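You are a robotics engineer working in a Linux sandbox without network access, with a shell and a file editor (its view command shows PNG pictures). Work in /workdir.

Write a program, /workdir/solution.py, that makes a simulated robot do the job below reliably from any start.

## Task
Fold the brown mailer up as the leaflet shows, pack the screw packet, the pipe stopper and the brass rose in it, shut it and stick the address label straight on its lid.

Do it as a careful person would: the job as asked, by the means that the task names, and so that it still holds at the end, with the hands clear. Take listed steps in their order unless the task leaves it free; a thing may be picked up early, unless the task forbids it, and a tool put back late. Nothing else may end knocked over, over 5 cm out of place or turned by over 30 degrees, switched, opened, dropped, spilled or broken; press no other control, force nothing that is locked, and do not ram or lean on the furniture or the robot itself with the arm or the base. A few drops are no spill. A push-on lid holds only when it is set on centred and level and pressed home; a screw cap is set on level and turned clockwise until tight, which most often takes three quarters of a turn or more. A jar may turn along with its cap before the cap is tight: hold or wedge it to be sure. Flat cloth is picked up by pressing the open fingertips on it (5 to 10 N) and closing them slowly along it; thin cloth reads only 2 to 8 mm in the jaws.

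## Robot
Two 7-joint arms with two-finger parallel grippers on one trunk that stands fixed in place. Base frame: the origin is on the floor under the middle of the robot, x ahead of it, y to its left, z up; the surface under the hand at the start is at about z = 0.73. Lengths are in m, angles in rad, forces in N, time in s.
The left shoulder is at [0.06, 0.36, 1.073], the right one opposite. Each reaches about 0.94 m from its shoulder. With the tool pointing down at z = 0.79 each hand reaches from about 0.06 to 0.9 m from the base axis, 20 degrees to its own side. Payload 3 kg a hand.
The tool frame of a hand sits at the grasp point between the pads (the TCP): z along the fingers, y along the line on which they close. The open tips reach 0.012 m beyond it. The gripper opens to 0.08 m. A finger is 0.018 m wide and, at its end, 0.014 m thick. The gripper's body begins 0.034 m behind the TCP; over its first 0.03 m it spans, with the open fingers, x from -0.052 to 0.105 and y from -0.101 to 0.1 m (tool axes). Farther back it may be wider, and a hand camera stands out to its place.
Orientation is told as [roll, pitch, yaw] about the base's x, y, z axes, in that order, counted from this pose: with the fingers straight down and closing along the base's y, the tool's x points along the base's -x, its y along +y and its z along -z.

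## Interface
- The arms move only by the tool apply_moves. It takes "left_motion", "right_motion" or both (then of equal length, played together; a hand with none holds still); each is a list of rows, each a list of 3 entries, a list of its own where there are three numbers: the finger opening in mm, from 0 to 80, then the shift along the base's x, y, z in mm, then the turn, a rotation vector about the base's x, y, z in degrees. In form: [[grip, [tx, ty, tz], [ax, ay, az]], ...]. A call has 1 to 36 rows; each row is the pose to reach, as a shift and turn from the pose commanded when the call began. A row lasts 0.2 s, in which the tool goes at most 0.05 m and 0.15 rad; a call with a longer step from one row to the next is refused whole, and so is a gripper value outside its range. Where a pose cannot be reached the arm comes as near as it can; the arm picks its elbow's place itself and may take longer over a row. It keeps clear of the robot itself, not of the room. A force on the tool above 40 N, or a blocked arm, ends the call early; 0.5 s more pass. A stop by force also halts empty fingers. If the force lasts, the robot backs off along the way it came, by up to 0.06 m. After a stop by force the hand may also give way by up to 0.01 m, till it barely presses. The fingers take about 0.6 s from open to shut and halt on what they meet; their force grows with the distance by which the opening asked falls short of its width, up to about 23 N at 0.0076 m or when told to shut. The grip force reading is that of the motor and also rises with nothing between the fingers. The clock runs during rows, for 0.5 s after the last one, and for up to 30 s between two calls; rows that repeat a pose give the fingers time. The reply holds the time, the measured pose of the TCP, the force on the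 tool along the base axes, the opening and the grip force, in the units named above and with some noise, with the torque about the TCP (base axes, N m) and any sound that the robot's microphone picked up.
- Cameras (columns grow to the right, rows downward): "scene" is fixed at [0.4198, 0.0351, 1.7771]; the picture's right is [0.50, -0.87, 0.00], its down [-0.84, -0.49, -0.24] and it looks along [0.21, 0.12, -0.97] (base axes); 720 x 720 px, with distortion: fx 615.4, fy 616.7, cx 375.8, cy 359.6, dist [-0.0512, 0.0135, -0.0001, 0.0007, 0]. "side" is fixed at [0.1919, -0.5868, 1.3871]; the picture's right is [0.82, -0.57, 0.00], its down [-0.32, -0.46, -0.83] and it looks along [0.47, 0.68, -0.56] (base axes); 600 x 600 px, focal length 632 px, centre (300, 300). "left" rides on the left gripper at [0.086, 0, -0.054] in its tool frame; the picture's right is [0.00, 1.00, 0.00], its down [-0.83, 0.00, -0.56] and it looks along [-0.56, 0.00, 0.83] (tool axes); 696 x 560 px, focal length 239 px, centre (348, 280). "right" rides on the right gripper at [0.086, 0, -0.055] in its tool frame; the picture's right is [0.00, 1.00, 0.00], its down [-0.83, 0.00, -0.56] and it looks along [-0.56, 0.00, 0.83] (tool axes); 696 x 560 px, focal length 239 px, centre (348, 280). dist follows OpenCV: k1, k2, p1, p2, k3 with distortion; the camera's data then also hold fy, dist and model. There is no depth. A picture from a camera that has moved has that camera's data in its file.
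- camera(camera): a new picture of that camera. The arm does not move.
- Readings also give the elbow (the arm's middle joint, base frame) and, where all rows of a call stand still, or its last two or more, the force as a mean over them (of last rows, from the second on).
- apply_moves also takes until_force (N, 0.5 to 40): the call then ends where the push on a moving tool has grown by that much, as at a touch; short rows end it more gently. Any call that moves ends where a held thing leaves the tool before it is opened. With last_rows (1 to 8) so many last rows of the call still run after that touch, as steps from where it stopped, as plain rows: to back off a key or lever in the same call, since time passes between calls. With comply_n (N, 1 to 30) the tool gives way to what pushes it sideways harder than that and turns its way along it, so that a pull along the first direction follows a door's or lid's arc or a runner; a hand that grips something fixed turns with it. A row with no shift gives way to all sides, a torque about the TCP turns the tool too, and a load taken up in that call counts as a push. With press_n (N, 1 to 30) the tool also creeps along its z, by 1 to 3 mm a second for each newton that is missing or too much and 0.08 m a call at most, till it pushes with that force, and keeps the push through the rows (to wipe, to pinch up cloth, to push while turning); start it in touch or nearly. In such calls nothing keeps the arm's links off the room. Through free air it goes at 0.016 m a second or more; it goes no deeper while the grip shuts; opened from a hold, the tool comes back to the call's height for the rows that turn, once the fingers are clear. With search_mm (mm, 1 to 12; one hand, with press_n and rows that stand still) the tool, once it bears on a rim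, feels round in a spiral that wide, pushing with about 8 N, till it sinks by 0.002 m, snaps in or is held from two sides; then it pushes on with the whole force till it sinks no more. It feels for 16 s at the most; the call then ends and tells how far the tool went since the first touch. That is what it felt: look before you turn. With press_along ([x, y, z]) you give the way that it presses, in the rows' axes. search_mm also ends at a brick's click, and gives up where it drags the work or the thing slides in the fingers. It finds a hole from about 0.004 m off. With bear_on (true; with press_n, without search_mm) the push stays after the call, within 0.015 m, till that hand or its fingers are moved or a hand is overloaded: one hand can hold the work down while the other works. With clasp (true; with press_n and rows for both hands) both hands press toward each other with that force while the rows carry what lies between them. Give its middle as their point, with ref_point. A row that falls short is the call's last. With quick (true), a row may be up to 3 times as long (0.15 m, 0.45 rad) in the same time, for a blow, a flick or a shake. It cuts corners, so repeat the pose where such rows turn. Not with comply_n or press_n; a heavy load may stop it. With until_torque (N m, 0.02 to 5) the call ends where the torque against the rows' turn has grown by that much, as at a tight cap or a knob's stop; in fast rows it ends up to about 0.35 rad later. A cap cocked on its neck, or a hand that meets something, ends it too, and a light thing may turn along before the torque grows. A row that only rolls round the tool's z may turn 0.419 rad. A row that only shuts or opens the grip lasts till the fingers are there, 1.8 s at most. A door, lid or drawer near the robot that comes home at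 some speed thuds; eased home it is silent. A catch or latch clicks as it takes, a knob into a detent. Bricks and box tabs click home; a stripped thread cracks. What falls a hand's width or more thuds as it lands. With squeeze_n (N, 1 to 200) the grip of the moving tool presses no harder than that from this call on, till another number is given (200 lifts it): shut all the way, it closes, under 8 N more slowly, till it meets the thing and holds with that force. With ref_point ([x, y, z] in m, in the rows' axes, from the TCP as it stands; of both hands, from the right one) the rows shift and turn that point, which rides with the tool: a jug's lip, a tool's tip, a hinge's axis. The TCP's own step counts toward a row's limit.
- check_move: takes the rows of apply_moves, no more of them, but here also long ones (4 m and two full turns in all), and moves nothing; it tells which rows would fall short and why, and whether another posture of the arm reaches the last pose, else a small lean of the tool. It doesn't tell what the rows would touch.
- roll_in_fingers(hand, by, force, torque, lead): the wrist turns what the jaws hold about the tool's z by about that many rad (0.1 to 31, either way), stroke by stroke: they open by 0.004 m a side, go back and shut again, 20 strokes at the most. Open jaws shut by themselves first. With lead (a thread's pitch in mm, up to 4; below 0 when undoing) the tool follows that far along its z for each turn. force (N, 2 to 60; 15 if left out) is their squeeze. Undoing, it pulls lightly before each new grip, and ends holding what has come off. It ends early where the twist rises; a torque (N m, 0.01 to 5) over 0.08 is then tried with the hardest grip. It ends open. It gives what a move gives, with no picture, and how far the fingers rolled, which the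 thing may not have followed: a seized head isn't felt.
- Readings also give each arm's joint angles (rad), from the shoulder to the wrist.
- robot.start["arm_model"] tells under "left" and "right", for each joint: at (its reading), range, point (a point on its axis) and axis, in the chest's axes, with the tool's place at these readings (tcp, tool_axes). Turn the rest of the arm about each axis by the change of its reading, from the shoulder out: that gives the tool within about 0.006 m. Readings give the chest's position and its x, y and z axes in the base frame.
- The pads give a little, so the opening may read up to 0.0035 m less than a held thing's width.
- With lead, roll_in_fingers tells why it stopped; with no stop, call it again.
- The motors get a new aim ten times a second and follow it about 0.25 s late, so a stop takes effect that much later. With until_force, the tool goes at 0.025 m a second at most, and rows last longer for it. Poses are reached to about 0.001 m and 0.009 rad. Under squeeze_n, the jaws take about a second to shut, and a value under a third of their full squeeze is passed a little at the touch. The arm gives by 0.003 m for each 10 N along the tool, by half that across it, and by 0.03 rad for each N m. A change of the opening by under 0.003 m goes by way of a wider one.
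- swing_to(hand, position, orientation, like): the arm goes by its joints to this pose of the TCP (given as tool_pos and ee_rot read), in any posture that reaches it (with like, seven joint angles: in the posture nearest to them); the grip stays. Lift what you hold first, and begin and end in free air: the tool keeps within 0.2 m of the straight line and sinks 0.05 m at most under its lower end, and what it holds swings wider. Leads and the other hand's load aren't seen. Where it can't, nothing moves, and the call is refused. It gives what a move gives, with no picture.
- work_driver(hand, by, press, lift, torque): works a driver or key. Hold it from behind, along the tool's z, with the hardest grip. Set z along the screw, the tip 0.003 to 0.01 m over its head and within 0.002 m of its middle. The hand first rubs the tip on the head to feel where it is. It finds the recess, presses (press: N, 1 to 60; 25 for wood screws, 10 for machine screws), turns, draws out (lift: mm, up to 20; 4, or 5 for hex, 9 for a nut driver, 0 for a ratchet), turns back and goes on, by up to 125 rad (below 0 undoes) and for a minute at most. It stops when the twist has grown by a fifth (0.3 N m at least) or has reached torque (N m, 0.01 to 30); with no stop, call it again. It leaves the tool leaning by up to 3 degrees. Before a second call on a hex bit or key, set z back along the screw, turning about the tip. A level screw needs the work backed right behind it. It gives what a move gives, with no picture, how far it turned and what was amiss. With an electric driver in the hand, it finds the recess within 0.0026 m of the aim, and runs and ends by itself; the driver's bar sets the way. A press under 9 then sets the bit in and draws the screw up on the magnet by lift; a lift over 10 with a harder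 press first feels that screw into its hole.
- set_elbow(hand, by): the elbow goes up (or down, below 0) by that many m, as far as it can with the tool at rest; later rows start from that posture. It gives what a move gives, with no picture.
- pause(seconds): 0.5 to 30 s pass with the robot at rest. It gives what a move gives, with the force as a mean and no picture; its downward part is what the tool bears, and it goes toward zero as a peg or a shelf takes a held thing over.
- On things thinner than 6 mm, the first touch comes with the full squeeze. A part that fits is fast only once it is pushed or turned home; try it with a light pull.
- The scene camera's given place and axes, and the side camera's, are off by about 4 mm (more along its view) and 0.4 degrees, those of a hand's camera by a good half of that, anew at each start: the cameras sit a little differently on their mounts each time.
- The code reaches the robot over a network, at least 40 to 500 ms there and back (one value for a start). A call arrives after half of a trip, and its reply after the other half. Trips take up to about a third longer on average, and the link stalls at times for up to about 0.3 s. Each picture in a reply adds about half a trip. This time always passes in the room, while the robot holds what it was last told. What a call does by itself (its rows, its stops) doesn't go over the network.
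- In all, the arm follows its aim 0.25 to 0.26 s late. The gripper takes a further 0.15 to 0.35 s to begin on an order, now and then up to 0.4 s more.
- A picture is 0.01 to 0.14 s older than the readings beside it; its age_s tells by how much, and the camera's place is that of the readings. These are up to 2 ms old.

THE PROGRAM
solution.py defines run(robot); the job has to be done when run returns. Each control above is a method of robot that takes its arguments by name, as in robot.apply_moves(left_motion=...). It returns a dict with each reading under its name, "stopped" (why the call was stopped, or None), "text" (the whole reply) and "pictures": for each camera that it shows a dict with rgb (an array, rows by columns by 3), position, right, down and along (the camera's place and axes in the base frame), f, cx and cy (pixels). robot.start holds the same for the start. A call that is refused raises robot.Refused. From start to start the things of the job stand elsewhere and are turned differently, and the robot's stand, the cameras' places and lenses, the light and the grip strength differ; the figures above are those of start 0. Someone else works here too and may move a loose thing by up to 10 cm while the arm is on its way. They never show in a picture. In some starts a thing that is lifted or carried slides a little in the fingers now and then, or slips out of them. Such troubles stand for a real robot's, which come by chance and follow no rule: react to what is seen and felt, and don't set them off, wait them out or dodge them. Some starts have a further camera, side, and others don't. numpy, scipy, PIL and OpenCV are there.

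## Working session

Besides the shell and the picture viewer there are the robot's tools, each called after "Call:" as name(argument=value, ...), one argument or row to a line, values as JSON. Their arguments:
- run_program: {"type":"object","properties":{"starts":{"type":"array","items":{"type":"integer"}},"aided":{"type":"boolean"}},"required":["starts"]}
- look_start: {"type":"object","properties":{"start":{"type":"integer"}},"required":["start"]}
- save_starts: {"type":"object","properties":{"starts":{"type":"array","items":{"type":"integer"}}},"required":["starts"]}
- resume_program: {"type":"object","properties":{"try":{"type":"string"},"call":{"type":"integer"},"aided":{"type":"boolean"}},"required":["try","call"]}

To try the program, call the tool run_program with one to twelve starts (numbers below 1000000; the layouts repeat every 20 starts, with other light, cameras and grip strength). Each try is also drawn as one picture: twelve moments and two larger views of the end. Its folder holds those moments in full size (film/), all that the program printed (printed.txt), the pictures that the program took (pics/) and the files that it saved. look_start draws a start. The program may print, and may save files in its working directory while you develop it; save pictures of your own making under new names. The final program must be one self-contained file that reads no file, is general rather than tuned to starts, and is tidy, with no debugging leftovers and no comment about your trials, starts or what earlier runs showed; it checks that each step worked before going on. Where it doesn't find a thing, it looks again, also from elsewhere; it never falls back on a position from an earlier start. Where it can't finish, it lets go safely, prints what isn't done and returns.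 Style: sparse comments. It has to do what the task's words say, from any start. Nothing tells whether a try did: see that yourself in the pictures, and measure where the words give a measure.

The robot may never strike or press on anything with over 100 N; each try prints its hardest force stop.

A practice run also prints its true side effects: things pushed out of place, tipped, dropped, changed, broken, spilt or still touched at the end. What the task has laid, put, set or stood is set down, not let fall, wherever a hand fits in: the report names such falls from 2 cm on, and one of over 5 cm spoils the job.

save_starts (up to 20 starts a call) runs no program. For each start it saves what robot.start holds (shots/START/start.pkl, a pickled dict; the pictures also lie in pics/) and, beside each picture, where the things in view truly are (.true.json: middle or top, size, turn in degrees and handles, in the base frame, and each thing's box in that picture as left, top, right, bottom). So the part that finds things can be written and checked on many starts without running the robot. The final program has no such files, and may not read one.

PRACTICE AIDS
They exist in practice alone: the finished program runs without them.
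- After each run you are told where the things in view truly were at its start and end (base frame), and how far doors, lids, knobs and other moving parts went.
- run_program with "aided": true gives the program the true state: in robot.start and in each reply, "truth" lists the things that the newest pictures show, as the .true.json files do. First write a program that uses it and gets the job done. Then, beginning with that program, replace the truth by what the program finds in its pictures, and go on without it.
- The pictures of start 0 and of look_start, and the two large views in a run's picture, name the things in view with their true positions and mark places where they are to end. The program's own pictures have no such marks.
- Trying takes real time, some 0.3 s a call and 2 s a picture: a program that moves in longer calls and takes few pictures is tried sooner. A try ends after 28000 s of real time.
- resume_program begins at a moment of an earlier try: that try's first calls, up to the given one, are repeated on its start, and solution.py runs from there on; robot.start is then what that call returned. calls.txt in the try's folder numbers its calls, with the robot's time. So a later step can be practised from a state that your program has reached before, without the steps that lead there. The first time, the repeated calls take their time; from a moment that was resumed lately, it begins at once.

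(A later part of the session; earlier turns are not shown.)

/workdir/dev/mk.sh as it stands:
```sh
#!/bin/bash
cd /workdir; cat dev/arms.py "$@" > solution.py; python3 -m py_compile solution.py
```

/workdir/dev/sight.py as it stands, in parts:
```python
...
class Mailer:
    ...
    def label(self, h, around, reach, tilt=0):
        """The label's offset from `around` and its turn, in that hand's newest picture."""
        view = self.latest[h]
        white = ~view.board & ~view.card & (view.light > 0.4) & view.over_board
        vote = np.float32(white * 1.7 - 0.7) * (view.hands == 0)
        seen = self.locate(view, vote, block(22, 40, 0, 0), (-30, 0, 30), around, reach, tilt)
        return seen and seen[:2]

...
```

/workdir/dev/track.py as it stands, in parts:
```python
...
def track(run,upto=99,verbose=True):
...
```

```bash
cd /workdir; cat dev/replay.py dev/track.py dev/show.py dev/lk.py; ls runs/081_start*/ | head -60; ls shots/0
```

```text
import sys, glob, pickle, time, math, numpy as np, cv2, os
sys.path.insert(0,'/workdir/dev'); import lk
G={}; exec(compile(open('/workdir/dev/arms.py').read(),'arms','exec'),G); exec(compile(open('/workdir/dev/sight.py').read(),'sight','exec'),G)
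exec(os.environ.get('SET',''),G)
G['park']=lambda A:None
class FA(G['Arms']):
    def __init__(s): s.frame(0,0,0); s.robot=s
    def call(s,control,camera): return {'pictures':s.d['pics']}
    def measured(s,h): return s.d['hands'][h][:2]
    def width(s,h): return s.d['hands'][h][2]
def true_pose(d):
    T=d['truth']; m=T.get('brown mailer')
    if not m: return None
    ax=[t['axis'] for n,t in T.items() if n.endswith(('front wall','back wall'))]
    return m['centre'][0]*1000,m['centre'][1]*1000,(math.degrees(math.atan(-ax[0][0]/ax[0][1])) if ax else m['yaw']+90)
def perr(A,d):
    t=true_pose(d)
    return np.array([A.O[0]-t[0],A.O[1]-t[1],A.yaw-t[2]]) if t else np.zeros(3)
def begin(run):
    fs=sorted(glob.glob(run+'/look*.pkl')); A=FA(); M=G['Mailer'](A)
    A.start={'pictures':lk.load(fs[0])['pics']}; A.d=lk.load(fs[1]); M.find(); return A,M,fs
def draw(M,scale=1):
    out=[]
    for v in M.views:
        im=M.A.d['pics'][v.name]['rgb'][:,:,::-1].copy() if v.name!='scene' else np.uint8(np.clip(np.exp(v.light)*70,0,255))[...,None].repeat(3,2)
        p,q,n=M.net.rim(M.angle,v,slice(None)); hid=M.net.hidden(M.angle,v.C,p)
        im=cv2.resize(im,None,fx=scale,fy=scale)
        for a in q[~hid]: cv2.circle(im,tuple(np.int32(np.clip((a+.5)*scale,-99,9999)).tolist()),1,(0,0,255),-1)
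        out.append(im)
    return out
if __name__=='__main__':
    E=[]
    for run in sys.argv[1:]:
        t=time.time(); A,M,fs=begin(run); E.append(perr(A,A.d))
        print(run[5:],np.round(E[-1],2),f'mis{M.misfit(M.angle):.2f}',np.round(M.middle-A.O)[:2],*[np.round(e,1) for e in M.error.values()][:1],f'{time.time()-t:.1f}s')
    print(np.mean(E,0),np.std(E,0))
import sys; sys.path.insert(0,'/workdir/dev')
from replay import *
def expect(d):
    t=d['turned']; r={}
    for n in t:
        r[n]={'front wall':35 if len(t)==1 else 86,'tuck flap':55 if len(t)==1 else 88 if 'lid' in t else 35,'lid':91}.get(n,(72 if len(t)==1 else 180) if 'inner' in n else 88)
    return r
ab=lambda n:''.join(w[0] for w in n.split())
def track(run,upto=99,verbose=True):
    A,M,fs=begin(run); out=[]; E=[]; IE=[np.zeros(3)]
    for i,f in enumerate(fs[2:upto+1],2):
        d=A.d=lk.load(f); cams=[c for c in d['pics'] if c!='scene']
        t=time.time(); s=''
        if d['tag']=='shoot': M.shoot(*cams)
        elif os.environ.get('FAST') and not d['step'].startswith(('shut','stick')):
            M.shoot(*cams); M.adopt({**M.angle,**{n:v for n,v in d['after'].items() if n in M.angle},**dict(zip(G['POSE'],true_pose(d) or d['was']))})
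        else: M.look(*cams,turned=expect(d))
        loc=lambda t:A.F.T@(np.array(t['centre'])*1000-A.O)
        if 'left' in cams and (len(cams)==1 or i==3):
            I=M.items()
            for n in G['SHAPES']:
                tr=d['truth'].get(n); tr=tr if tr and abs(loc(tr)[1])>90 else None; w=d['step'].startswith('pack') and (d['tag']=='look' or n in d['step'])
                if n in I and not tr: s+=f" FALSE {ab(n)}{np.round(I[n][0][:2])}{np.round(M.D[n],2)}"
                elif n in I:
                    e=np.r_[(I[n][0]-loc(tr))[:2],0 if I[n][1] is None else (I[n][1]+A.yaw-tr['yaw']+90)%180-90]
                    if w: IE.append(e)
                    if abs(e).max()>(2.6 if w else 20): s+=f" {ab(n)}{np.round(e).astype(int).tolist()}"
                elif tr and w: s+=f" MISS {ab(n)}{np.round(M.D[n],2)}@{np.round(M.views[0].project(np.array(tr['centre'])*1000))}"
        if 'right' in cams and (d['step'].startswith(('stick','shut')) or i==3):
            tr=d['truth'].get('address label')
            for z in (75,61):
                L=M.label(np.array([50,-300 if z==75 else -22,z]),200 if z==75 else 70); there=tr and abs(loc(tr)[2]-z)<5
                if L and there: s+=f" L{z}{np.round(np.r_[(L[0]-loc(tr))[:2],L[1]+A.yaw-tr['yaw']-90],1).tolist()}"
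                elif L and not (tr and tr['tilt']<10): s+=f" L{z}FALSE{np.round(L[0])}"
                elif there: s+=f" L{z}MISS{np.round(M.dbg,2)}"
        if d['tag']=='shoot':
            if s: out.append(f"{i}sh{s}")
            continue
        e=perr(A,d); E.append(e)
        for h in ('left','right'):
            M.heard[h]=3
            if d['after'][h+' outer wall']>82: M.side_holds(h)
        for n,k in d['sure'].items():
            if k!='?' and n in M.angle and 'tuck' not in n and not ('ear' in n and d['after'][n]<0) and abs(M.angle[n]-d['after'][n])>float(os.environ.get('TOL',5))-3*(n=='lid'): s+=f" {ab(n)}{M.angle[n]:.0f}{k}{d['after'][n]:.0f}"
            if k=='?' and os.environ.get('Q'): s+=f" {ab(n)}{M.angle[n]:.0f}?"
        mis=M.misfit(M.angle)
        if abs(e[:2]).max()>1.9 or abs(e[2])>1.1: s+=' e'+str(np.round(e,1).tolist())
        if s or mis>.06: out.append(f"{i}{d['step'][:6]} m{mis:.2f}{s}")
    if verbose: print(run[5:],np.round(np.sqrt(np.mean(np.square(E),0)),1),np.round(np.sqrt(np.mean(np.square(IE),0)),1),' | '.join(out).replace(', ',','),flush=True)
    return A,M
if __name__=='__main__':
    from multiprocessing import Pool
    cv2.setNumThreads(1)
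    def one(r): track(r)
    with Pool(2) as p: p.map(one,sys.argv[1:],1)
import sys; sys.path.insert(0,'/workdir/dev')
from track import *
rows=[]
for a in sys.argv[1:]:
    run,i=a.split(':'); A,M,fs=begin('runs/'+run); i=int(i); d=A.d=lk.load(fs[i])
    M.angle.update({n:v for n,v in d['before'].items() if n in M.angle}); A.frame(*d['was']); M.locked=d['locked']
    if 'shut' in d['step'] or 'fold_w' in d['step']: M.angle['tuck flap']=35
    M.look(*[c for c in d['pics'] if c!='scene'],turned=expect(d)); print({ab(n):round(v) for n,v in M.angle.items()},np.round(perr(A,d),1))
    r=[]
    for v,im in zip(M.views,draw(M,3)):
        x,y=np.int32(v.project(A.O+[0,0,40])*3); im=np.pad(im,((400,400),(400,400),(0,0))); r.append(im[y+100:y+700,x+100:x+700])
    rows.append(np.hstack(r+[r[0]*0]*(3-len(r))))
cv2.imwrite('dev/a.png',np.vstack(rows))
import pickle,cv2,numpy as np,sys
def load(f):
    d=pickle.load(open(f,'rb'))
    for p in d['pics'].values(): p['rgb']=cv2.imdecode(p['rgb'],1)
    return d
if __name__=='__main__':
    ims=[]
    for f in sys.argv[2:]:
        d=load(f); r=[cv2.resize(p['rgb'][:,:,::-1],(int(560*p['rgb'].shape[1]/p['rgb'].shape[0]),560)) for p in d['pics'].values()]
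        ims.append(np.hstack(r))
    w=max(i.shape[1] for i in ims)
    cv2.imwrite(sys.argv[1],np.vstack([np.pad(i,((0,0),(0,w-i.shape[1]),(0,0))) for i in ims]))
runs/081_start41/:
calls.txt
film
film.png
look00.pkl
look01.pkl
look02.pkl
look03.pkl
look04.pkl
look05.pkl
look06.pkl
look07.pkl
look08.pkl
look09.pkl
look10.pkl
look11.pkl
look12.pkl
look13.pkl
look14.pkl
look15.pkl
look16.pkl
look17.pkl
look18.pkl
look19.pkl
look20.pkl
look21.pkl
look22.pkl
look23.pkl
look24.pkl
look25.pkl
look26.pkl
look27.pkl
look28.pkl
look29.pkl
moves.txt
pics
printed.txt
solution.py

runs/081_start42/:
calls.txt
film
film.png
look00.pkl
look01.pkl
look02.pkl
look03.pkl
look04.pkl
look05.pkl
look06.pkl
look07.pkl
look08.pkl
look09.pkl
look10.pkl
look11.pkl
look12.pkl
look13.pkl
look14.pkl
look15.pkl
look16.pkl
pics
start.pkl
```

```bash
cd /workdir; export OMP_NUM_THREADS=1; python3 - <<'E'
import re
s=open('dev/track.py').read()
a=s.index("            for z in (75,61):"); b=s.index("        if d['tag']=='shoot':\n            if s")
s=s[:a]+'''            for z in (75,61):
                ar=np.array([50,-340 if z==75 else -22,z]); L=M.label('right',ar,190 if z==75 else 60); there=tr and abs(loc(tr)[2]-z)<5
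                if L and there: s+=f" L{z}{np.round(np.r_[(L[0]+ar-loc(tr))[:2],L[1]+A.yaw-tr['yaw']-90],1).tolist()}"
                elif L and not (tr and tr['tilt']<10): s+=f" L{z}FALSE{np.round(L[0])}"
                elif there: s+=f" L{z}MISS"
'''+s[b:]
s=s.replace("{np.round(M.D[n],2)}","")
open('dev/track.py','w').write(s)
E
ls -d runs/081*; time FAST=1 python3 dev/track.py runs/081_start41 runs/081_start42 runs/081_start4[4-9] 2>&1 | cut -c1-600
```

```text
runs/081_start41
runs/081_start42
runs/081_start43
runs/081_start48
runs/081_start51
runs/081_start53
runs/081_start54
runs/081_start55
runs/081_start57
runs/081_start59
081_start42 [0.2 0.2 0.1] [0.4 1.4 0.4] 3crease m0.01 L75[-1.5,0.0,0.0] | 15pack b m0.01 MISS br@[441. 352.] | 25shut m0.01 L75[-2.6,0.8,-0.8] | 26sh L75[-1.6,-0.2,0.2] | 28stick_ m0.01 L61[-0.9,-3.3,0.8] l88~92
081_start41 [0.4 0.1 0.2] [0.9 0.8 0.4] 3crease m0.01 L75[0.5,-0.5,0.0] | 26shut m0.01 L75[0.0,0.3,0.0] | 27stick_ m0.01 L75MISS | 28stick_ m0.00 L75MISS | 29stick_ m0.01 L75MISS
081_start48 [0.1 0.2 0.1] [0.7 0.4 0.6] 3crease m0.02 L75[0.5,-1.5,0.5] | 15pack b m0.01 MISS br@[458. 411.] | 16sh ps[110,-274,0] | 24shut m0.00 L75[0.6,-1.5,-0.0] | 25sh L75[1.6,-1.0,0.5] | 27stick_ m0.00 L61[1.3,-3.8,0.4]
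real	0m43.681s
user	1m9.896s
sys	0m0.890s
```

```bash
cd /workdir; bash dev/mk.sh dev/sight.py dev/steps.py dev/log.py
```

```text
(no output)
```

Call:
run_program(
  starts=[61,75,63,71,74,77,62,79,68,73],
  aided=true,
)

```text
start 61: the program ran to its end; ended at 995 s after 378 calls; force stops 1, the hardest at 43 N; side effects: none; picture: runs/082_start61/film.png
truly, at the start (base frame, m): brown mailer middle [0.388, -0.04, 0.743], turned -90.0 degrees; screw packet middle [0.58, 0.282, 0.75], turned -101.0 degrees; brown mailer inside top [0.392, -0.04, 0.745], turned -90.0 degrees; pipe stopper middle [0.602, 0.148, 0.75], turned 93.0 degrees; brass rose middle [0.469, 0.335, 0.75], turned -179.0 degrees; address label middle [0.443, -0.34, 0.817], turned -90.0 degrees; label feeder middle [0.504, -0.34, 0.779], turned -90.0 degrees; brown mailer right lid wing middle [0.549, -0.138, 0.743], turned to 0.0 degrees (shut 90.0, open 0.0); brown mailer right back ear middle [0.468, -0.147, 0.743], turned to 0.0 degrees (shut 90.0, open 0.0); brown mailer right inner wall middle [0.388, -0.223, 0.743], turned to -0.0 degrees (shut 90.0, open 0.0); brown mailer right wall top middle [0.388, -0.191, 0.743], turned to -0.0 degrees (shut 90.0, open 0.0); brown mailer right outer wall middle [0.388, -0.158, 0.743], turned to 0.0 degrees (shut 90.0, open 0.0); brown mailer lid middle [0.548, -0.04, 0.743], turned to -0.0 degrees (shut 90.0, open 0.0); brown mailer tuck flap middle [0.624, -0.04, 0.743], turned to -0.0 degrees (shut 90.0, open 0.0); brown mailer back wall middle [0.469, -0.04, 0.743], turned to -0.0 degrees (shut 90.0, open 0.0); teal job board middle [0.463, -0.04, 0.736], turned -90.0 degrees
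truly, at the end (base frame, m): brown mailer middle [0.451, -0.026, 0.743], turned -89.0 degrees; screw packet middle [0.479, -0.025, 0.753], turned 90.0 degrees; brown mailer inside top [0.455, -0.026, 0.745], turned -89.0 degrees; pipe stopper middle [0.435, -0.001, 0.753], turned 124.0 degrees; brass rose middle [0.436, -0.052, 0.753], turned -128.0 degrees; address label middle [0.443, -0.34, 0.817], turned -90.0 degrees; brown mailer left wall top middle [0.45, 0.059, 0.803], turned to 88.0 degrees (shut 90.0, open 0.0); brown mailer right wall top middle [0.452, -0.112, 0.803], turned to 89.1 degrees (shut 90.0, open 0.0); brown mailer left outer wall middle [0.45, 0.062, 0.773], turned to 89.5 degrees (shut 90.0, open 0.0); brown mailer right outer wall middle [0.452, -0.115, 0.773], turned to 89.5 degrees (shut 90.0, open 0.0); label feeder middle [0.504, -0.34, 0.779], turned -90.0 degrees; brown mailer right back ear middle [0.48, -0.111, 0.771], turned to 89.4 degrees (shut 90.0, open 0.0); brown mailer left back ear middle [0.478, 0.059, 0.771], turned to 89.4 degrees (shut 90.0, open 0.0); brown mailer left inner wall middle [0.45, 0.055, 0.774], turned to 91.3 degrees (shut 90.0, open 0.0); brown mailer left lid wing middle [0.451, 0.05, 0.779], turned to 91.2 degrees (shut 90.0, open 0.0); brown mailer right inner wall middle [0.452, -0.108, 0.774], turned to 90.2 degrees (shut 90.0, open 0.0)
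truly, parts that move: brown mailer right lid wing turns from 90 (shut) to 0 (open) degrees: 0 at the start, 0 to 171.2 on the way, 92.3 at the end; brown mailer right back ear turns from 90 (shut) to 0 (open) degrees: 0 at the start, -25.6 to 149.2 on the way, 89.4 at the end; brown mailer right inner wall turns from 90 (shut) to 0 (open) degrees: -0 at the start, -0 to 109.7 on the way, 90.2 at the end; brown mailer right wall top turns from 90 (shut) to 0 (open) degrees: -0 at the start, -1 to 102 on the way, 89.1 at the end; brown mailer right outer wall turns from 90 (shut) to 0 (open) degrees: 0 at the start, -3 to 90.4 on the way, 89.5 at the end; brown mailer lid turns from 90 (shut) to 0 (open) degrees: -0 at the start, -0.2 to 91.8 on the way, 91.8 at the end; brown mailer tuck flap turns from 90 (shut) to 0 (open) degrees: -0 at the start, -0 to 111.6 on the way, 87.6 at the end; brown mailer back wall turns from 90 (shut) to 0 (open) degrees: -0 at the start, -0.1 to 147.2 on the way, 90.9 at the end
stopped (it did not work); not done: stick on the label

start 75: the program ran to its end; ended at 1035 s after 414 calls; force stops 1, the hardest at 44 N; side effects: none; picture: runs/082_start75/film.png
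truly, at the start (base frame, m): brown mailer middle [0.388, 0.01, 0.743], turned -90.0 degrees; screw packet middle [0.659, 0.309, 0.75], turned -112.0 degrees; brown mailer inside top [0.392, 0.01, 0.745], turned -90.0 degrees; pipe stopper middle [0.628, 0.192, 0.75], turned -22.0 degrees; brass rose middle [0.463, 0.374, 0.75], turned -45.0 degrees; address label middle [0.443, -0.29, 0.817], turned -90.0 degrees; brown mailer right lid wing middle [0.549, -0.088, 0.743], turned to 0.0 degrees (shut 90.0, open 0.0); brown mailer right back ear middle [0.468, -0.097, 0.743], turned to 0.0 degrees (shut 90.0, open 0.0); label feeder middle [0.504, -0.29, 0.779], turned -90.0 degrees; brown mailer lid middle [0.548, 0.01, 0.743], turned to -0.0 degrees (shut 90.0, open 0.0); brown mailer tuck flap middle [0.624, 0.01, 0.743], turned to -0.0 degrees (shut 90.0, open 0.0); brown mailer right wall top middle [0.388, -0.141, 0.743], turned to -0.0 degrees (shut 90.0, open 0.0); brown mailer back wall middle [0.469, 0.01, 0.743], turned to -0.0 degrees (shut 90.0, open 0.0); brown mailer right outer wall middle [0.388, -0.108, 0.743], turned to 0.0 degrees (shut 90.0, open 0.0); brown mailer right inner wall middle [0.388, -0.173, 0.743], turned to -0.0 degrees (shut 90.0, open 0.0); teal job board middle [0.463, 0.01, 0.736], turned -90.0 degrees
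truly, at the end (base frame, m): brown mailer middle [0.449, 0.023, 0.743], turned -90.0 degrees; screw packet middle [0.477, 0.022, 0.753], turned -90.0 degrees; brown mailer inside top [0.453, 0.023, 0.745], turned -90.0 degrees; pipe stopper middle [0.431, 0.049, 0.753], turned -1.0 degrees; brass rose middle [0.432, 0.002, 0.753], turned 7.0 degrees; address label middle [0.443, -0.29, 0.817], turned -90.0 degrees; brown mailer right wall top middle [0.449, -0.062, 0.803], turned to 80.1 degrees (shut 90.0, open 0.0); brown mailer left wall top middle [0.448, 0.109, 0.803], turned to 87.7 degrees (shut 90.0, open 0.0); brown mailer right outer wall middle [0.449, -0.065, 0.773], turned to 89.6 degrees (shut 90.0, open 0.0); brown mailer left outer wall middle [0.448, 0.112, 0.773], turned to 89.5 degrees (shut 90.0, open 0.0); brown mailer right back ear middle [0.478, -0.062, 0.771], turned to 89.5 degrees (shut 90.0, open 0.0); label feeder middle [0.504, -0.29, 0.779], turned -90.0 degrees; brown mailer right inner wall middle [0.449, -0.058, 0.775], turned to 99.1 degrees (shut 90.0, open 0.0); brown mailer right lid wing middle [0.451, -0.054, 0.779], turned to 89.8 degrees (shut 90.0, open 0.0); brown mailer left back ear middle [0.476, 0.109, 0.771], turned to 89.4 degrees (shut 90.0, open 0.0); brown mailer left lid wing middle [0.449, 0.1, 0.779], turned to 90.3 degrees (shut 90.0, open 0.0)
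truly, parts that move: brown mailer right lid wing turns from 90 (shut) to 0 (open) degrees: 0 at the start, 0 to 170.8 on the way, 89.8 at the end; brown mailer right back ear turns from 90 (shut) to 0 (open) degrees: 0 at the start, -27.8 to 145.9 on the way, 89.5 at the end; brown mailer lid turns from 90 (shut) to 0 (open) degrees: -0 at the start, -1.4 to 91.6 on the way, 91.5 at the end; brown mailer tuck flap turns from 90 (shut) to 0 (open) degrees: -0 at the start, -0 to 112.3 on the way, 87.8 at the end; brown mailer right wall top turns from 90 (shut) to 0 (open) degrees: -0 at the start, -1 to 82.2 on the way, 80.1 at the end; brown mailer back wall turns from 90 (shut) to 0 (open) degrees: -0 at the start, -0.1 to 147.9 on the way, 91.1 at the end; brown mailer right outer wall turns from 90 (shut) to 0 (open) degrees: 0 at the start, -2.4 to 90.5 on the way, 89.6 at the end; brown mailer right inner wall turns from 90 (shut) to 0 (open) degrees: -0 at the start, -0.5 to 132.3 on the way, 99.1 at the end
stopped (it did not work); not done: stick on the label

start 63: the program ran to its end; ended at 836 s after 336 calls; force stops 0; side effects: none; picture: runs/082_start63/film.png
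truly, at the start (base frame, m): brown mailer middle [0.435, -0.12, 0.743], turned -90.0 degrees; screw packet middle [0.473, 0.231, 0.75], turned -100.0 degrees; brown mailer inside top [0.439, -0.12, 0.745], turned -90.0 degrees; pipe stopper middle [0.682, 0.037, 0.75], turned -131.0 degrees; brass rose middle [0.577, 0.098, 0.75], turned -155.0 degrees; address label middle [0.49, -0.42, 0.817], turned -90.0 degrees; brown mailer left inner wall middle [0.435, 0.062, 0.743], turned to -0.0 degrees (shut 90.0, open 0.0); brown mailer right wall top middle [0.435, -0.271, 0.743], turned to -0.0 degrees (shut 90.0, open 0.0); brown mailer right inner wall middle [0.435, -0.303, 0.743], turned to -0.0 degrees (shut 90.0, open 0.0); brown mailer right outer wall middle [0.435, -0.238, 0.743], turned to 0.0 degrees (shut 90.0, open 0.0); brown mailer left wall top middle [0.435, 0.03, 0.743], turned to -0.0 degrees (shut 90.0, open 0.0); brown mailer right back ear middle [0.514, -0.228, 0.743], turned to 0.0 degrees (shut 90.0, open 0.0); brown mailer left back ear middle [0.514, -0.013, 0.743], turned to 0.0 degrees (shut 90.0, open 0.0); brown mailer right front ear middle [0.355, -0.228, 0.743], turned to -0.0 degrees (shut 90.0, open 0.0); brown mailer left outer wall middle [0.435, -0.002, 0.743], turned to 0.0 degrees (shut 90.0, open 0.0); label feeder middle [0.551, -0.42, 0.779], turned -90.0 degrees
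truly, at the end (base frame, m): brown mailer middle [0.455, -0.106, 0.743], turned -88.0 degrees; screw packet middle [0.483, -0.103, 0.753], turned -87.0 degrees; brown mailer inside top [0.459, -0.106, 0.745], turned -88.0 degrees; pipe stopper middle [0.439, -0.079, 0.753], turned -110.0 degrees; brass rose middle [0.443, -0.138, 0.753], turned -72.0 degrees; address label middle [0.444, -0.221, 0.776], turned -125.0 degrees; brown mailer right wall top middle [0.459, -0.191, 0.803], turned to 88.7 degrees (shut 90.0, open 0.0); brown mailer left wall top middle [0.451, -0.021, 0.803], turned to 86.4 degrees (shut 90.0, open 0.0); brown mailer right outer wall middle [0.459, -0.194, 0.773], turned to 89.5 degrees (shut 90.0, open 0.0); brown mailer left outer wall middle [0.451, -0.017, 0.773], turned to 89.5 degrees (shut 90.0, open 0.0); brown mailer right back ear middle [0.487, -0.19, 0.771], turned to 89.5 degrees (shut 90.0, open 0.0); brown mailer right lid wing middle [0.459, -0.183, 0.779], turned to 89.3 degrees (shut 90.0, open 0.0); brown mailer left back ear middle [0.48, -0.02, 0.771], turned to 89.5 degrees (shut 90.0, open 0.0); brown mailer right inner wall middle [0.458, -0.187, 0.774], turned to 90.6 degrees (shut 90.0, open 0.0); brown mailer left lid wing middle [0.453, -0.028, 0.779], turned to 89.0 degrees (shut 90.0, open 0.0); brown mailer left inner wall middle [0.451, -0.024, 0.774], turned to 92.9 degrees (shut 90.0, open 0.0)
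truly, parts that move: brown mailer left inner wall turns from 90 (shut) to 0 (open) degrees: -0 at the start, -2.1 to 129.9 on the way, 92.9 at the end; brown mailer right wall top turns from 90 (shut) to 0 (open) degrees: -0 at the start, -0.9 to 102.1 on the way, 88.7 at the end; brown mailer right inner wall turns from 90 (shut) to 0 (open) degrees: -0 at the start, -0 to 110.6 on the way, 90.6 at the end; brown mailer right outer wall turns from 90 (shut) to 0 (open) degrees: 0 at the start, -0.6 to 90.2 on the way, 89.5 at the end; brown mailer left wall top turns from 90 (shut) to 0 (open) degrees: -0 at the start, -0.8 to 90 on the way, 86.4 at the end; brown mailer right back ear turns from 90 (shut) to 0 (open) degrees: 0 at the start, -22.8 to 150.9 on the way, 89.5 at the end; brown mailer left back ear turns from 90 (shut) to 0 (open) degrees: 0 at the start, -22.8 to 147.6 on the way, 89.5 at the end; brown mailer right front ear turns from 90 (shut) to 0 (open) degrees: -0 at the start, -26.9 to 156.2 on the way, 89.4 at the end
done

start 71: the program ran to its end; ended at 398 s after 166 calls; force stops 4, the hardest at 44 N; side effects: none; picture: runs/082_start71/film.png
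truly, at the start (base frame, m): brown mailer middle [0.443, -0.021, 0.743], turned -82.0 degrees; screw packet middle [0.692, 0.189, 0.75], turned -159.0 degrees; brown mailer inside top [0.447, -0.02, 0.745], turned -82.0 degrees; pipe stopper middle [0.531, 0.294, 0.75], turned 165.0 degrees; brass rose middle [0.606, 0.294, 0.75], turned -167.0 degrees; address label middle [0.496, -0.386, 0.817], turned -90.0 degrees; brown mailer left inner wall middle [0.419, 0.161, 0.743], turned to -0.0 degrees (shut 90.0, open 0.0); brown mailer left wall top middle [0.423, 0.129, 0.743], turned to -0.0 degrees (shut 90.0, open 0.0); brown mailer left back ear middle [0.507, 0.096, 0.743], turned to 0.0 degrees (shut 90.0, open 0.0); brown mailer left outer wall middle [0.427, 0.096, 0.743], turned to 0.0 degrees (shut 90.0, open 0.0); brown mailer right back ear middle [0.536, -0.117, 0.743], turned to 0.0 degrees (shut 90.0, open 0.0); brown mailer right wall top middle [0.463, -0.17, 0.743], turned to -0.0 degrees (shut 90.0, open 0.0); brown mailer right inner wall middle [0.467, -0.202, 0.743], turned to -0.0 degrees (shut 90.0, open 0.0); brown mailer right outer wall middle [0.458, -0.138, 0.743], turned to 0.0 degrees (shut 90.0, open 0.0); teal job board middle [0.514, -0.086, 0.736], turned -90.0 degrees; brown mailer left lid wing middle [0.589, 0.098, 0.743], turned to 0.0 degrees (shut 90.0, open 0.0)
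truly, at the end (base frame, m): brown mailer middle [0.463, -0.044, 0.743], turned -86.0 degrees; screw packet middle [0.692, 0.189, 0.75], turned -159.0 degrees; brown mailer inside top [0.467, -0.043, 0.745], turned -86.0 degrees; pipe stopper middle [0.531, 0.294, 0.75], turned 165.0 degrees; brass rose middle [0.606, 0.294, 0.75], turned -167.0 degrees; address label middle [0.496, -0.386, 0.817], turned -90.0 degrees; brown mailer right lid wing middle [0.557, -0.136, 0.847], turned to 0.0 degrees (shut 90.0, open 0.0); brown mailer left lid wing middle [0.543, 0.061, 0.847], turned to 0.2 degrees (shut 90.0, open 0.0); brown mailer right inner wall middle [0.476, -0.226, 0.744], turned to 0.8 degrees (shut 90.0, open 0.0); brown mailer left inner wall middle [0.45, 0.139, 0.743], turned to 0.5 degrees (shut 90.0, open 0.0); brown mailer right wall top middle [0.474, -0.194, 0.744], turned to -0.9 degrees (shut 90.0, open 0.0); brown mailer left wall top middle [0.452, 0.107, 0.744], turned to -0.6 degrees (shut 90.0, open 0.0); brown mailer right back ear middle [0.534, -0.146, 0.769], turned to -5.7 degrees (shut 90.0, open 0.0); brown mailer left back ear middle [0.496, 0.047, 0.777], turned to 82.3 degrees (shut 90.0, open 0.0); brown mailer right outer wall middle [0.472, -0.161, 0.744], turned to 0.1 degrees (shut 90.0, open 0.0); brown mailer left outer wall middle [0.455, 0.074, 0.744], turned to 0.1 degrees (shut 90.0, open 0.0)
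truly, parts that move: brown mailer left inner wall turns from 90 (shut) to 0 (open) degrees: -0 at the start, -0 to 0.7 on the way, 0.5 at the end; brown mailer left wall top turns from 90 (shut) to 0 (open) degrees: -0 at the start, -0.7 to -0 on the way, -0.6 at the end; brown mailer left back ear turns from 90 (shut) to 0 (open) degrees: 0 at the start, -22.6 to 145.9 on the way, 82.3 at the end; brown mailer left outer wall turns from 90 (shut) to 0 (open) degrees: 0 at the start, -0.4 to 0.2 on the way, 0.1 at the end; brown mailer right back ear turns from 90 (shut) to 0 (open) degrees: 0 at the start, -22.6 to 0 on the way, -5.7 at the end; brown mailer right wall top turns from 90 (shut) to 0 (open) degrees: -0 at the start, -1 to 0.1 on the way, -0.9 at the end; brown mailer right inner wall turns from 90 (shut) to 0 (open) degrees: -0 at the start, -0 to 1.1 on the way, 0.8 at the end; brown mailer right outer wall turns from 90 (shut) to 0 (open) degrees: 0 at the start, -0.4 to 3.9 on the way, 0.1 at the end
stopped (it did not work); not done: fold in the right ears; roll in the left side; roll in the right side; pa

start 74: the program ran to its end; ended at 806 s after 319 calls; force stops 1, the hardest at 40 N; side effects: none; picture: runs/082_start74/film.png
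truly, at the start (base frame, m): brown mailer middle [0.588, -0.04, 0.743], turned -90.0 degrees; screw packet middle [0.734, 0.262, 0.75], turned -176.0 degrees; brown mailer inside top [0.592, -0.04, 0.745], turned -90.0 degrees; pipe stopper middle [0.83, 0.108, 0.75], turned 26.0 degrees; brass rose middle [0.836, 0.253, 0.75], turned 100.0 degrees; address label middle [0.643, -0.34, 0.817], turned -90.0 degrees; brown mailer left inner wall middle [0.588, 0.143, 0.743], turned to -0.0 degrees (shut 90.0, open 0.0); brown mailer left front ear middle [0.508, 0.068, 0.743], turned to -0.0 degrees (shut 90.0, open 0.0); brown mailer left wall top middle [0.588, 0.111, 0.743], turned to -0.0 degrees (shut 90.0, open 0.0); brown mailer left outer wall middle [0.588, 0.078, 0.743], turned to 0.0 degrees (shut 90.0, open 0.0); label feeder middle [0.704, -0.34, 0.779], turned -90.0 degrees; brown mailer right inner wall middle [0.588, -0.223, 0.743], turned to -0.0 degrees (shut 90.0, open 0.0); brown mailer right wall top middle [0.588, -0.191, 0.743], turned to -0.0 degrees (shut 90.0, open 0.0); brown mailer left back ear middle [0.668, 0.068, 0.743], turned to 0.0 degrees (shut 90.0, open 0.0); brown mailer right outer wall middle [0.588, -0.158, 0.743], turned to 0.0 degrees (shut 90.0, open 0.0); brown mailer front wall middle [0.507, -0.04, 0.743], turned to 0.0 degrees (shut 90.0, open 0.0)
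truly, at the end (base frame, m): brown mailer middle [0.575, -0.025, 0.743], turned -89.0 degrees; screw packet middle [0.734, 0.262, 0.75], turned -176.0 degrees; brown mailer inside top [0.579, -0.025, 0.745], turned -89.0 degrees; pipe stopper middle [0.83, 0.108, 0.75], turned 26.0 degrees; brass rose middle [0.559, -0.057, 0.753], turned 153.0 degrees; address label middle [0.643, -0.34, 0.817], turned -90.0 degrees; brown mailer right lid wing middle [0.63, -0.123, 0.853], turned to 1.3 degrees (shut 90.0, open 0.0); brown mailer left lid wing middle [0.628, 0.074, 0.853], turned to 0.1 degrees (shut 90.0, open 0.0); brown mailer right wall top middle [0.576, -0.11, 0.802], turned to 91.2 degrees (shut 90.0, open 0.0); brown mailer left wall top middle [0.574, 0.06, 0.803], turned to 89.9 degrees (shut 90.0, open 0.0); brown mailer right outer wall middle [0.576, -0.114, 0.773], turned to 89.5 degrees (shut 90.0, open 0.0); brown mailer left outer wall middle [0.574, 0.064, 0.773], turned to 89.5 degrees (shut 90.0, open 0.0); brown mailer right back ear middle [0.605, -0.11, 0.772], turned to 89.4 degrees (shut 90.0, open 0.0); brown mailer left back ear middle [0.603, 0.06, 0.772], turned to 89.4 degrees (shut 90.0, open 0.0); brown mailer right inner wall middle [0.576, -0.106, 0.774], turned to 88.1 degrees (shut 90.0, open 0.0); brown mailer left inner wall middle [0.574, 0.056, 0.774], turned to 89.4 degrees (shut 90.0, open 0.0)
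truly, parts that move: brown mailer left inner wall turns from 90 (shut) to 0 (open) degrees: -0 at the start, -7.8 to 107.9 on the way, 89.4 at the end; brown mailer left front ear turns from 90 (shut) to 0 (open) degrees: -0 at the start, -27.8 to 158.1 on the way, 89.4 at the end; brown mailer left wall top turns from 90 (shut) to 0 (open) degrees: -0 at the start, -0.9 to 113.6 on the way, 89.9 at the end; brown mailer left outer wall turns from 90 (shut) to 0 (open) degrees: 0 at the start, -0.6 to 90.4 on the way, 89.5 at the end; brown mailer right inner wall turns from 90 (shut) to 0 (open) degrees: -0 at the start, -0.6 to 110.2 on the way, 88.1 at the end; brown mailer right wall top turns from 90 (shut) to 0 (open) degrees: -0 at the start, -0.8 to 110.9 on the way, 91.2 at the end; brown mailer left back ear turns from 90 (shut) to 0 (open) degrees: 0 at the start, -23 to 147.8 on the way, 89.4 at the end; brown mailer right outer wall turns from 90 (shut) to 0 (open) degrees: 0 at the start, -2.4 to 90.4 on the way, 89.5 at the end
stopped (it did not work); not done: pack the pipe stopper; pack the screw packet; fold the left lid wing; fol

start 77: the program ran to its end; ended at 950 s after 378 calls; force stops 1, the hardest at 43 N; side effects: parcel label is still touched; picture: runs/082_start77/film.png
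truly, at the start (base frame, m): brown mailer middle [0.488, -0.14, 0.743], turned -90.0 degrees; screw packet middle [0.428, 0.178, 0.75], turned -120.0 degrees; brown mailer inside top [0.492, -0.14, 0.745], turned -90.0 degrees; pipe stopper middle [0.688, 0.087, 0.75], turned 113.0 degrees; brass rose middle [0.419, 0.105, 0.75], turned 163.0 degrees; address label middle [0.543, -0.44, 0.817], turned -90.0 degrees; brown mailer right outer wall middle [0.488, -0.258, 0.743], turned to 0.0 degrees (shut 90.0, open 0.0); brown mailer right wall top middle [0.488, -0.291, 0.743], turned to -0.0 degrees (shut 90.0, open 0.0); brown mailer right front ear middle [0.409, -0.247, 0.743], turned to -0.0 degrees (shut 90.0, open 0.0); brown mailer right inner wall middle [0.488, -0.323, 0.743], turned to -0.0 degrees (shut 90.0, open 0.0); brown mailer right back ear middle [0.568, -0.247, 0.743], turned to 0.0 degrees (shut 90.0, open 0.0); brown mailer front wall middle [0.407, -0.14, 0.743], turned to 0.0 degrees (shut 90.0, open 0.0); brown mailer back wall middle [0.569, -0.14, 0.743], turned to -0.0 degrees (shut 90.0, open 0.0); teal job board middle [0.563, -0.14, 0.736], turned -90.0 degrees; brown mailer right lid wing middle [0.649, -0.238, 0.743], turned to 0.0 degrees (shut 90.0, open 0.0); brown mailer left inner wall middle [0.488, 0.043, 0.743], turned to -0.0 degrees (shut 90.0, open 0.0)
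truly, at the end (base frame, m): brown mailer middle [0.521, -0.126, 0.743], turned -90.0 degrees; screw packet middle [0.549, -0.128, 0.753], turned -90.0 degrees; brown mailer inside top [0.525, -0.126, 0.745], turned -90.0 degrees; pipe stopper middle [0.507, -0.102, 0.753], turned 162.0 degrees; brass rose middle [0.505, -0.157, 0.753], turned -130.0 degrees; address label middle [0.501, -0.335, 0.863], turned -171.0 degrees; brown mailer left wall top middle [0.521, -0.041, 0.803], turned to 88.5 degrees (shut 90.0, open 0.0); brown mailer right wall top middle [0.52, -0.212, 0.803], turned to 88.3 degrees (shut 90.0, open 0.0); brown mailer left outer wall middle [0.521, -0.038, 0.773], turned to 89.5 degrees (shut 90.0, open 0.0); brown mailer right outer wall middle [0.52, -0.215, 0.773], turned to 89.5 degrees (shut 90.0, open 0.0); brown mailer left back ear middle [0.549, -0.041, 0.771], turned to 89.5 degrees (shut 90.0, open 0.0); brown mailer right back ear middle [0.549, -0.212, 0.771], turned to 89.5 degrees (shut 90.0, open 0.0); brown mailer right lid wing middle [0.521, -0.204, 0.779], turned to 89.0 degrees (shut 90.0, open 0.0); brown mailer left lid wing middle [0.522, -0.05, 0.779], turned to 91.0 degrees (shut 90.0, open 0.0); brown mailer left inner wall middle [0.521, -0.045, 0.774], turned to 90.8 degrees (shut 90.0, open 0.0); brown mailer right inner wall middle [0.52, -0.208, 0.774], turned to 91.0 degrees (shut 90.0, open 0.0)
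truly, parts that move: brown mailer right outer wall turns from 90 (shut) to 0 (open) degrees: 0 at the start, -1.9 to 90.4 on the way, 89.5 at the end; brown mailer right wall top turns from 90 (shut) to 0 (open) degrees: -0 at the start, -1 to 98 on the way, 88.3 at the end; brown mailer right front ear turns from 90 (shut) to 0 (open) degrees: -0 at the start, -26.4 to 155.4 on the way, 89.4 at the end; brown mailer right inner wall turns from 90 (shut) to 0 (open) degrees: -0 at the start, -0 to 109.8 on the way, 91 at the end; brown mailer right back ear turns from 90 (shut) to 0 (open) degrees: 0 at the start, -25.9 to 147.1 on the way, 89.5 at the end; brown mailer front wall turns from 90 (shut) to 0 (open) degrees: 0 at the start, 0 to 147.6 on the way, 83.5 at the end; brown mailer back wall turns from 90 (shut) to 0 (open) degrees: -0 at the start, -0.1 to 147.3 on the way, 91.3 at the end; brown mailer right lid wing turns from 90 (shut) to 0 (open) degrees: 0 at the start, 0 to 169.2 on the way, 89 at the end
stopped (it did not work); not done: stick on the label

start 62: the program ran to its end; ended at 801 s after 313 calls; force stops 0; side effects: parcel label is still touched; picture: runs/082_start62/film.png
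truly, at the start (base frame, m): brown mailer middle [0.538, -0.14, 0.743], turned -90.0 degrees; screw packet middle [0.613, 0.215, 0.75], turned 27.0 degrees; brown mailer inside top [0.542, -0.14, 0.745], turned -90.0 degrees; pipe stopper middle [0.779, 0.132, 0.75], turned -18.0 degrees; brass rose middle [0.686, 0.204, 0.75], turned -171.0 degrees; address label middle [0.593, -0.44, 0.817], turned -90.0 degrees; brown mailer right wall top middle [0.538, -0.291, 0.743], turned to -0.0 degrees (shut 90.0, open 0.0); brown mailer right inner wall middle [0.538, -0.323, 0.743], turned to -0.0 degrees (shut 90.0, open 0.0); brown mailer right back ear middle [0.618, -0.247, 0.743], turned to 0.0 degrees (shut 90.0, open 0.0); brown mailer right outer wall middle [0.538, -0.258, 0.743], turned to 0.0 degrees (shut 90.0, open 0.0); label feeder middle [0.654, -0.44, 0.779], turned -90.0 degrees; brown mailer right lid wing middle [0.699, -0.238, 0.743], turned to 0.0 degrees (shut 90.0, open 0.0); brown mailer right front ear middle [0.459, -0.247, 0.743], turned to -0.0 degrees (shut 90.0, open 0.0); brown mailer back wall middle [0.619, -0.14, 0.743], turned to -0.0 degrees (shut 90.0, open 0.0); teal job board middle [0.613, -0.14, 0.736], turned -90.0 degrees; brown mailer lid middle [0.699, -0.14, 0.743], turned to -0.0 degrees (shut 90.0, open 0.0)
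truly, at the end (base frame, m): brown mailer middle [0.557, -0.127, 0.743], turned -90.0 degrees; screw packet middle [0.584, -0.127, 0.753], turned 90.0 degrees; brown mailer inside top [0.561, -0.127, 0.745], turned -90.0 degrees; pipe stopper middle [0.542, -0.1, 0.753], turned 31.0 degrees; address label middle [0.536, -0.318, 0.875], turned -19.0 degrees; brown mailer left wall top middle [0.557, -0.042, 0.803], turned to 89.5 degrees (shut 90.0, open 0.0); brown mailer right wall top middle [0.557, -0.212, 0.803], turned to 85.8 degrees (shut 90.0, open 0.0); brown mailer left outer wall middle [0.557, -0.038, 0.773], turned to 89.5 degrees (shut 90.0, open 0.0); brown mailer right outer wall middle [0.557, -0.215, 0.773], turned to 89.5 degrees (shut 90.0, open 0.0); brown mailer left back ear middle [0.586, -0.042, 0.771], turned to 89.5 degrees (shut 90.0, open 0.0); brown mailer left lid wing middle [0.558, -0.049, 0.779], turned to 89.0 degrees (shut 90.0, open 0.0); brown mailer right back ear middle [0.585, -0.212, 0.771], turned to 89.5 degrees (shut 90.0, open 0.0); brown mailer left inner wall middle [0.557, -0.045, 0.774], turned to 89.8 degrees (shut 90.0, open 0.0); brown mailer right lid wing middle [0.558, -0.204, 0.779], turned to 90.5 degrees (shut 90.0, open 0.0); brown mailer right inner wall middle [0.557, -0.208, 0.774], turned to 93.4 degrees (shut 90.0, open 0.0); brown mailer left front ear middle [0.525, -0.042, 0.774], turned to 89.4 degrees (shut 90.0, open 0.0)
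truly, parts that move: brown mailer right wall top turns from 90 (shut) to 0 (open) degrees: -0 at the start, -0.8 to 89.5 on the way, 85.8 at the end; brown mailer right inner wall turns from 90 (shut) to 0 (open) degrees: -0 at the start, -2.8 to 131.1 on the way, 93.4 at the end; brown mailer right back ear turns from 90 (shut) to 0 (open) degrees: 0 at the start, -23.9 to 148.5 on the way, 89.5 at the end; brown mailer right outer wall turns from 90 (shut) to 0 (open) degrees: 0 at the start, -0.2 to 90.5 on the way, 89.5 at the end; brown mailer right lid wing turns from 90 (shut) to 0 (open) degrees: 0 at the start, 0 to 163.4 on the way, 90.5 at the end; brown mailer right front ear turns from 90 (shut) to 0 (open) degrees: -0 at the start, -21.7 to 159 on the way, 89.4 at the end; brown mailer back wall turns from 90 (shut) to 0 (open) degrees: -0 at the start, -0.1 to 146.6 on the way, 91.3 at the end; brown mailer lid turns from 90 (shut) to 0 (open) degrees: -0 at the start, -1.3 to 91.4 on the way, 91.4 at the end
done

start 79: the program ran to its end; ended at 1003 s after 364 calls; force stops 0; side effects: parcel label is still touched; picture: runs/082_start79/film.png
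truly, at the start (base frame, m): brown mailer middle [0.588, -0.09, 0.743], turned -90.0 degrees; screw packet middle [0.713, 0.118, 0.75], turned 52.0 degrees; brown mailer inside top [0.592, -0.09, 0.745], turned -90.0 degrees; pipe stopper middle [0.543, 0.16, 0.75], turned 122.0 degrees; brass rose middle [0.652, 0.289, 0.75], turned 151.0 degrees; address label middle [0.643, -0.39, 0.817], turned -90.0 degrees; brown mailer left inner wall middle [0.588, 0.093, 0.743], turned to -0.0 degrees (shut 90.0, open 0.0); brown mailer left wall top middle [0.588, 0.061, 0.743], turned to -0.0 degrees (shut 90.0, open 0.0); brown mailer right front ear middle [0.509, -0.197, 0.743], turned to -0.0 degrees (shut 90.0, open 0.0); brown mailer right wall top middle [0.588, -0.241, 0.743], turned to -0.0 degrees (shut 90.0, open 0.0); brown mailer right outer wall middle [0.588, -0.208, 0.743], turned to 0.0 degrees (shut 90.0, open 0.0); brown mailer left outer wall middle [0.588, 0.028, 0.743], turned to 0.0 degrees (shut 90.0, open 0.0); brown mailer right inner wall middle [0.588, -0.273, 0.743], turned to -0.0 degrees (shut 90.0, open 0.0); brown mailer left front ear middle [0.508, 0.018, 0.743], turned to -0.0 degrees (shut 90.0, open 0.0); brown mailer front wall middle [0.507, -0.09, 0.743], turned to 0.0 degrees (shut 90.0, open 0.0); brown mailer left back ear middle [0.668, 0.018, 0.743], turned to 0.0 degrees (shut 90.0, open 0.0)
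truly, at the end (base frame, m): brown mailer middle [0.563, -0.076, 0.743], turned -90.0 degrees; screw packet middle [0.591, -0.076, 0.753], turned 90.0 degrees; brown mailer inside top [0.567, -0.076, 0.745], turned -90.0 degrees; pipe stopper middle [0.548, -0.05, 0.753], turned 171.0 degrees; brass rose middle [0.549, -0.101, 0.753], turned -160.0 degrees; address label middle [0.544, -0.266, 0.866], turned -89.0 degrees; brown mailer left wall top middle [0.563, 0.01, 0.803], turned to 87.9 degrees (shut 90.0, open 0.0); brown mailer right wall top middle [0.563, -0.161, 0.803], turned to 88.0 degrees (shut 90.0, open 0.0); brown mailer left outer wall middle [0.563, 0.013, 0.773], turned to 89.5 degrees (shut 90.0, open 0.0); brown mailer right outer wall middle [0.563, -0.164, 0.773], turned to 89.5 degrees (shut 90.0, open 0.0); brown mailer left back ear middle [0.592, 0.009, 0.771], turned to 89.5 degrees (shut 90.0, open 0.0); brown mailer right back ear middle [0.592, -0.161, 0.771], turned to 89.5 degrees (shut 90.0, open 0.0); brown mailer left lid wing middle [0.564, 0.001, 0.779], turned to 90.1 degrees (shut 90.0, open 0.0); brown mailer left inner wall middle [0.563, 0.006, 0.774], turned to 91.4 degrees (shut 90.0, open 0.0); brown mailer right inner wall middle [0.563, -0.157, 0.774], turned to 91.3 degrees (shut 90.0, open 0.0); brown mailer right lid wing middle [0.565, -0.152, 0.779], turned to 91.5 degrees (shut 90.0, open 0.0)
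truly, parts that move: brown mailer left inner wall turns from 90 (shut) to 0 (open) degrees: -0 at the start, -8.7 to 111 on the way, 91.4 at the end; brown mailer left wall top turns from 90 (shut) to 0 (open) degrees: -0 at the start, -0.7 to 108 on the way, 87.9 at the end; brown mailer right front ear turns from 90 (shut) to 0 (open) degrees: -0 at the start, -25.9 to 155.5 on the way, 89.4 at the end; brown mailer right wall top turns from 90 (shut) to 0 (open) degrees: -0 at the start, -0.8 to 109.4 on the way, 88 at the end; brown mailer right outer wall turns from 90 (shut) to 0 (open) degrees: 0 at the start, -0.4 to 90.4 on the way, 89.5 at the end; brown mailer left outer wall turns from 90 (shut) to 0 (open) degrees: 0 at the start, -0.4 to 90.4 on the way, 89.5 at the end; brown mailer right inner wall turns from 90 (shut) to 0 (open) degrees: -0 at the start, -0.1 to 110.5 on the way, 91.3 at the end; brown mailer left front ear turns from 90 (shut) to 0 (open) degrees: -0 at the start, -25.9 to 155.3 on the way, 89.4 at the end
stopped (it did not work); not done: stick on the label

start 68: the program ran to its end; ended at 571 s after 219 calls; force stops 0; side effects: none; picture: runs/082_start68/film.png
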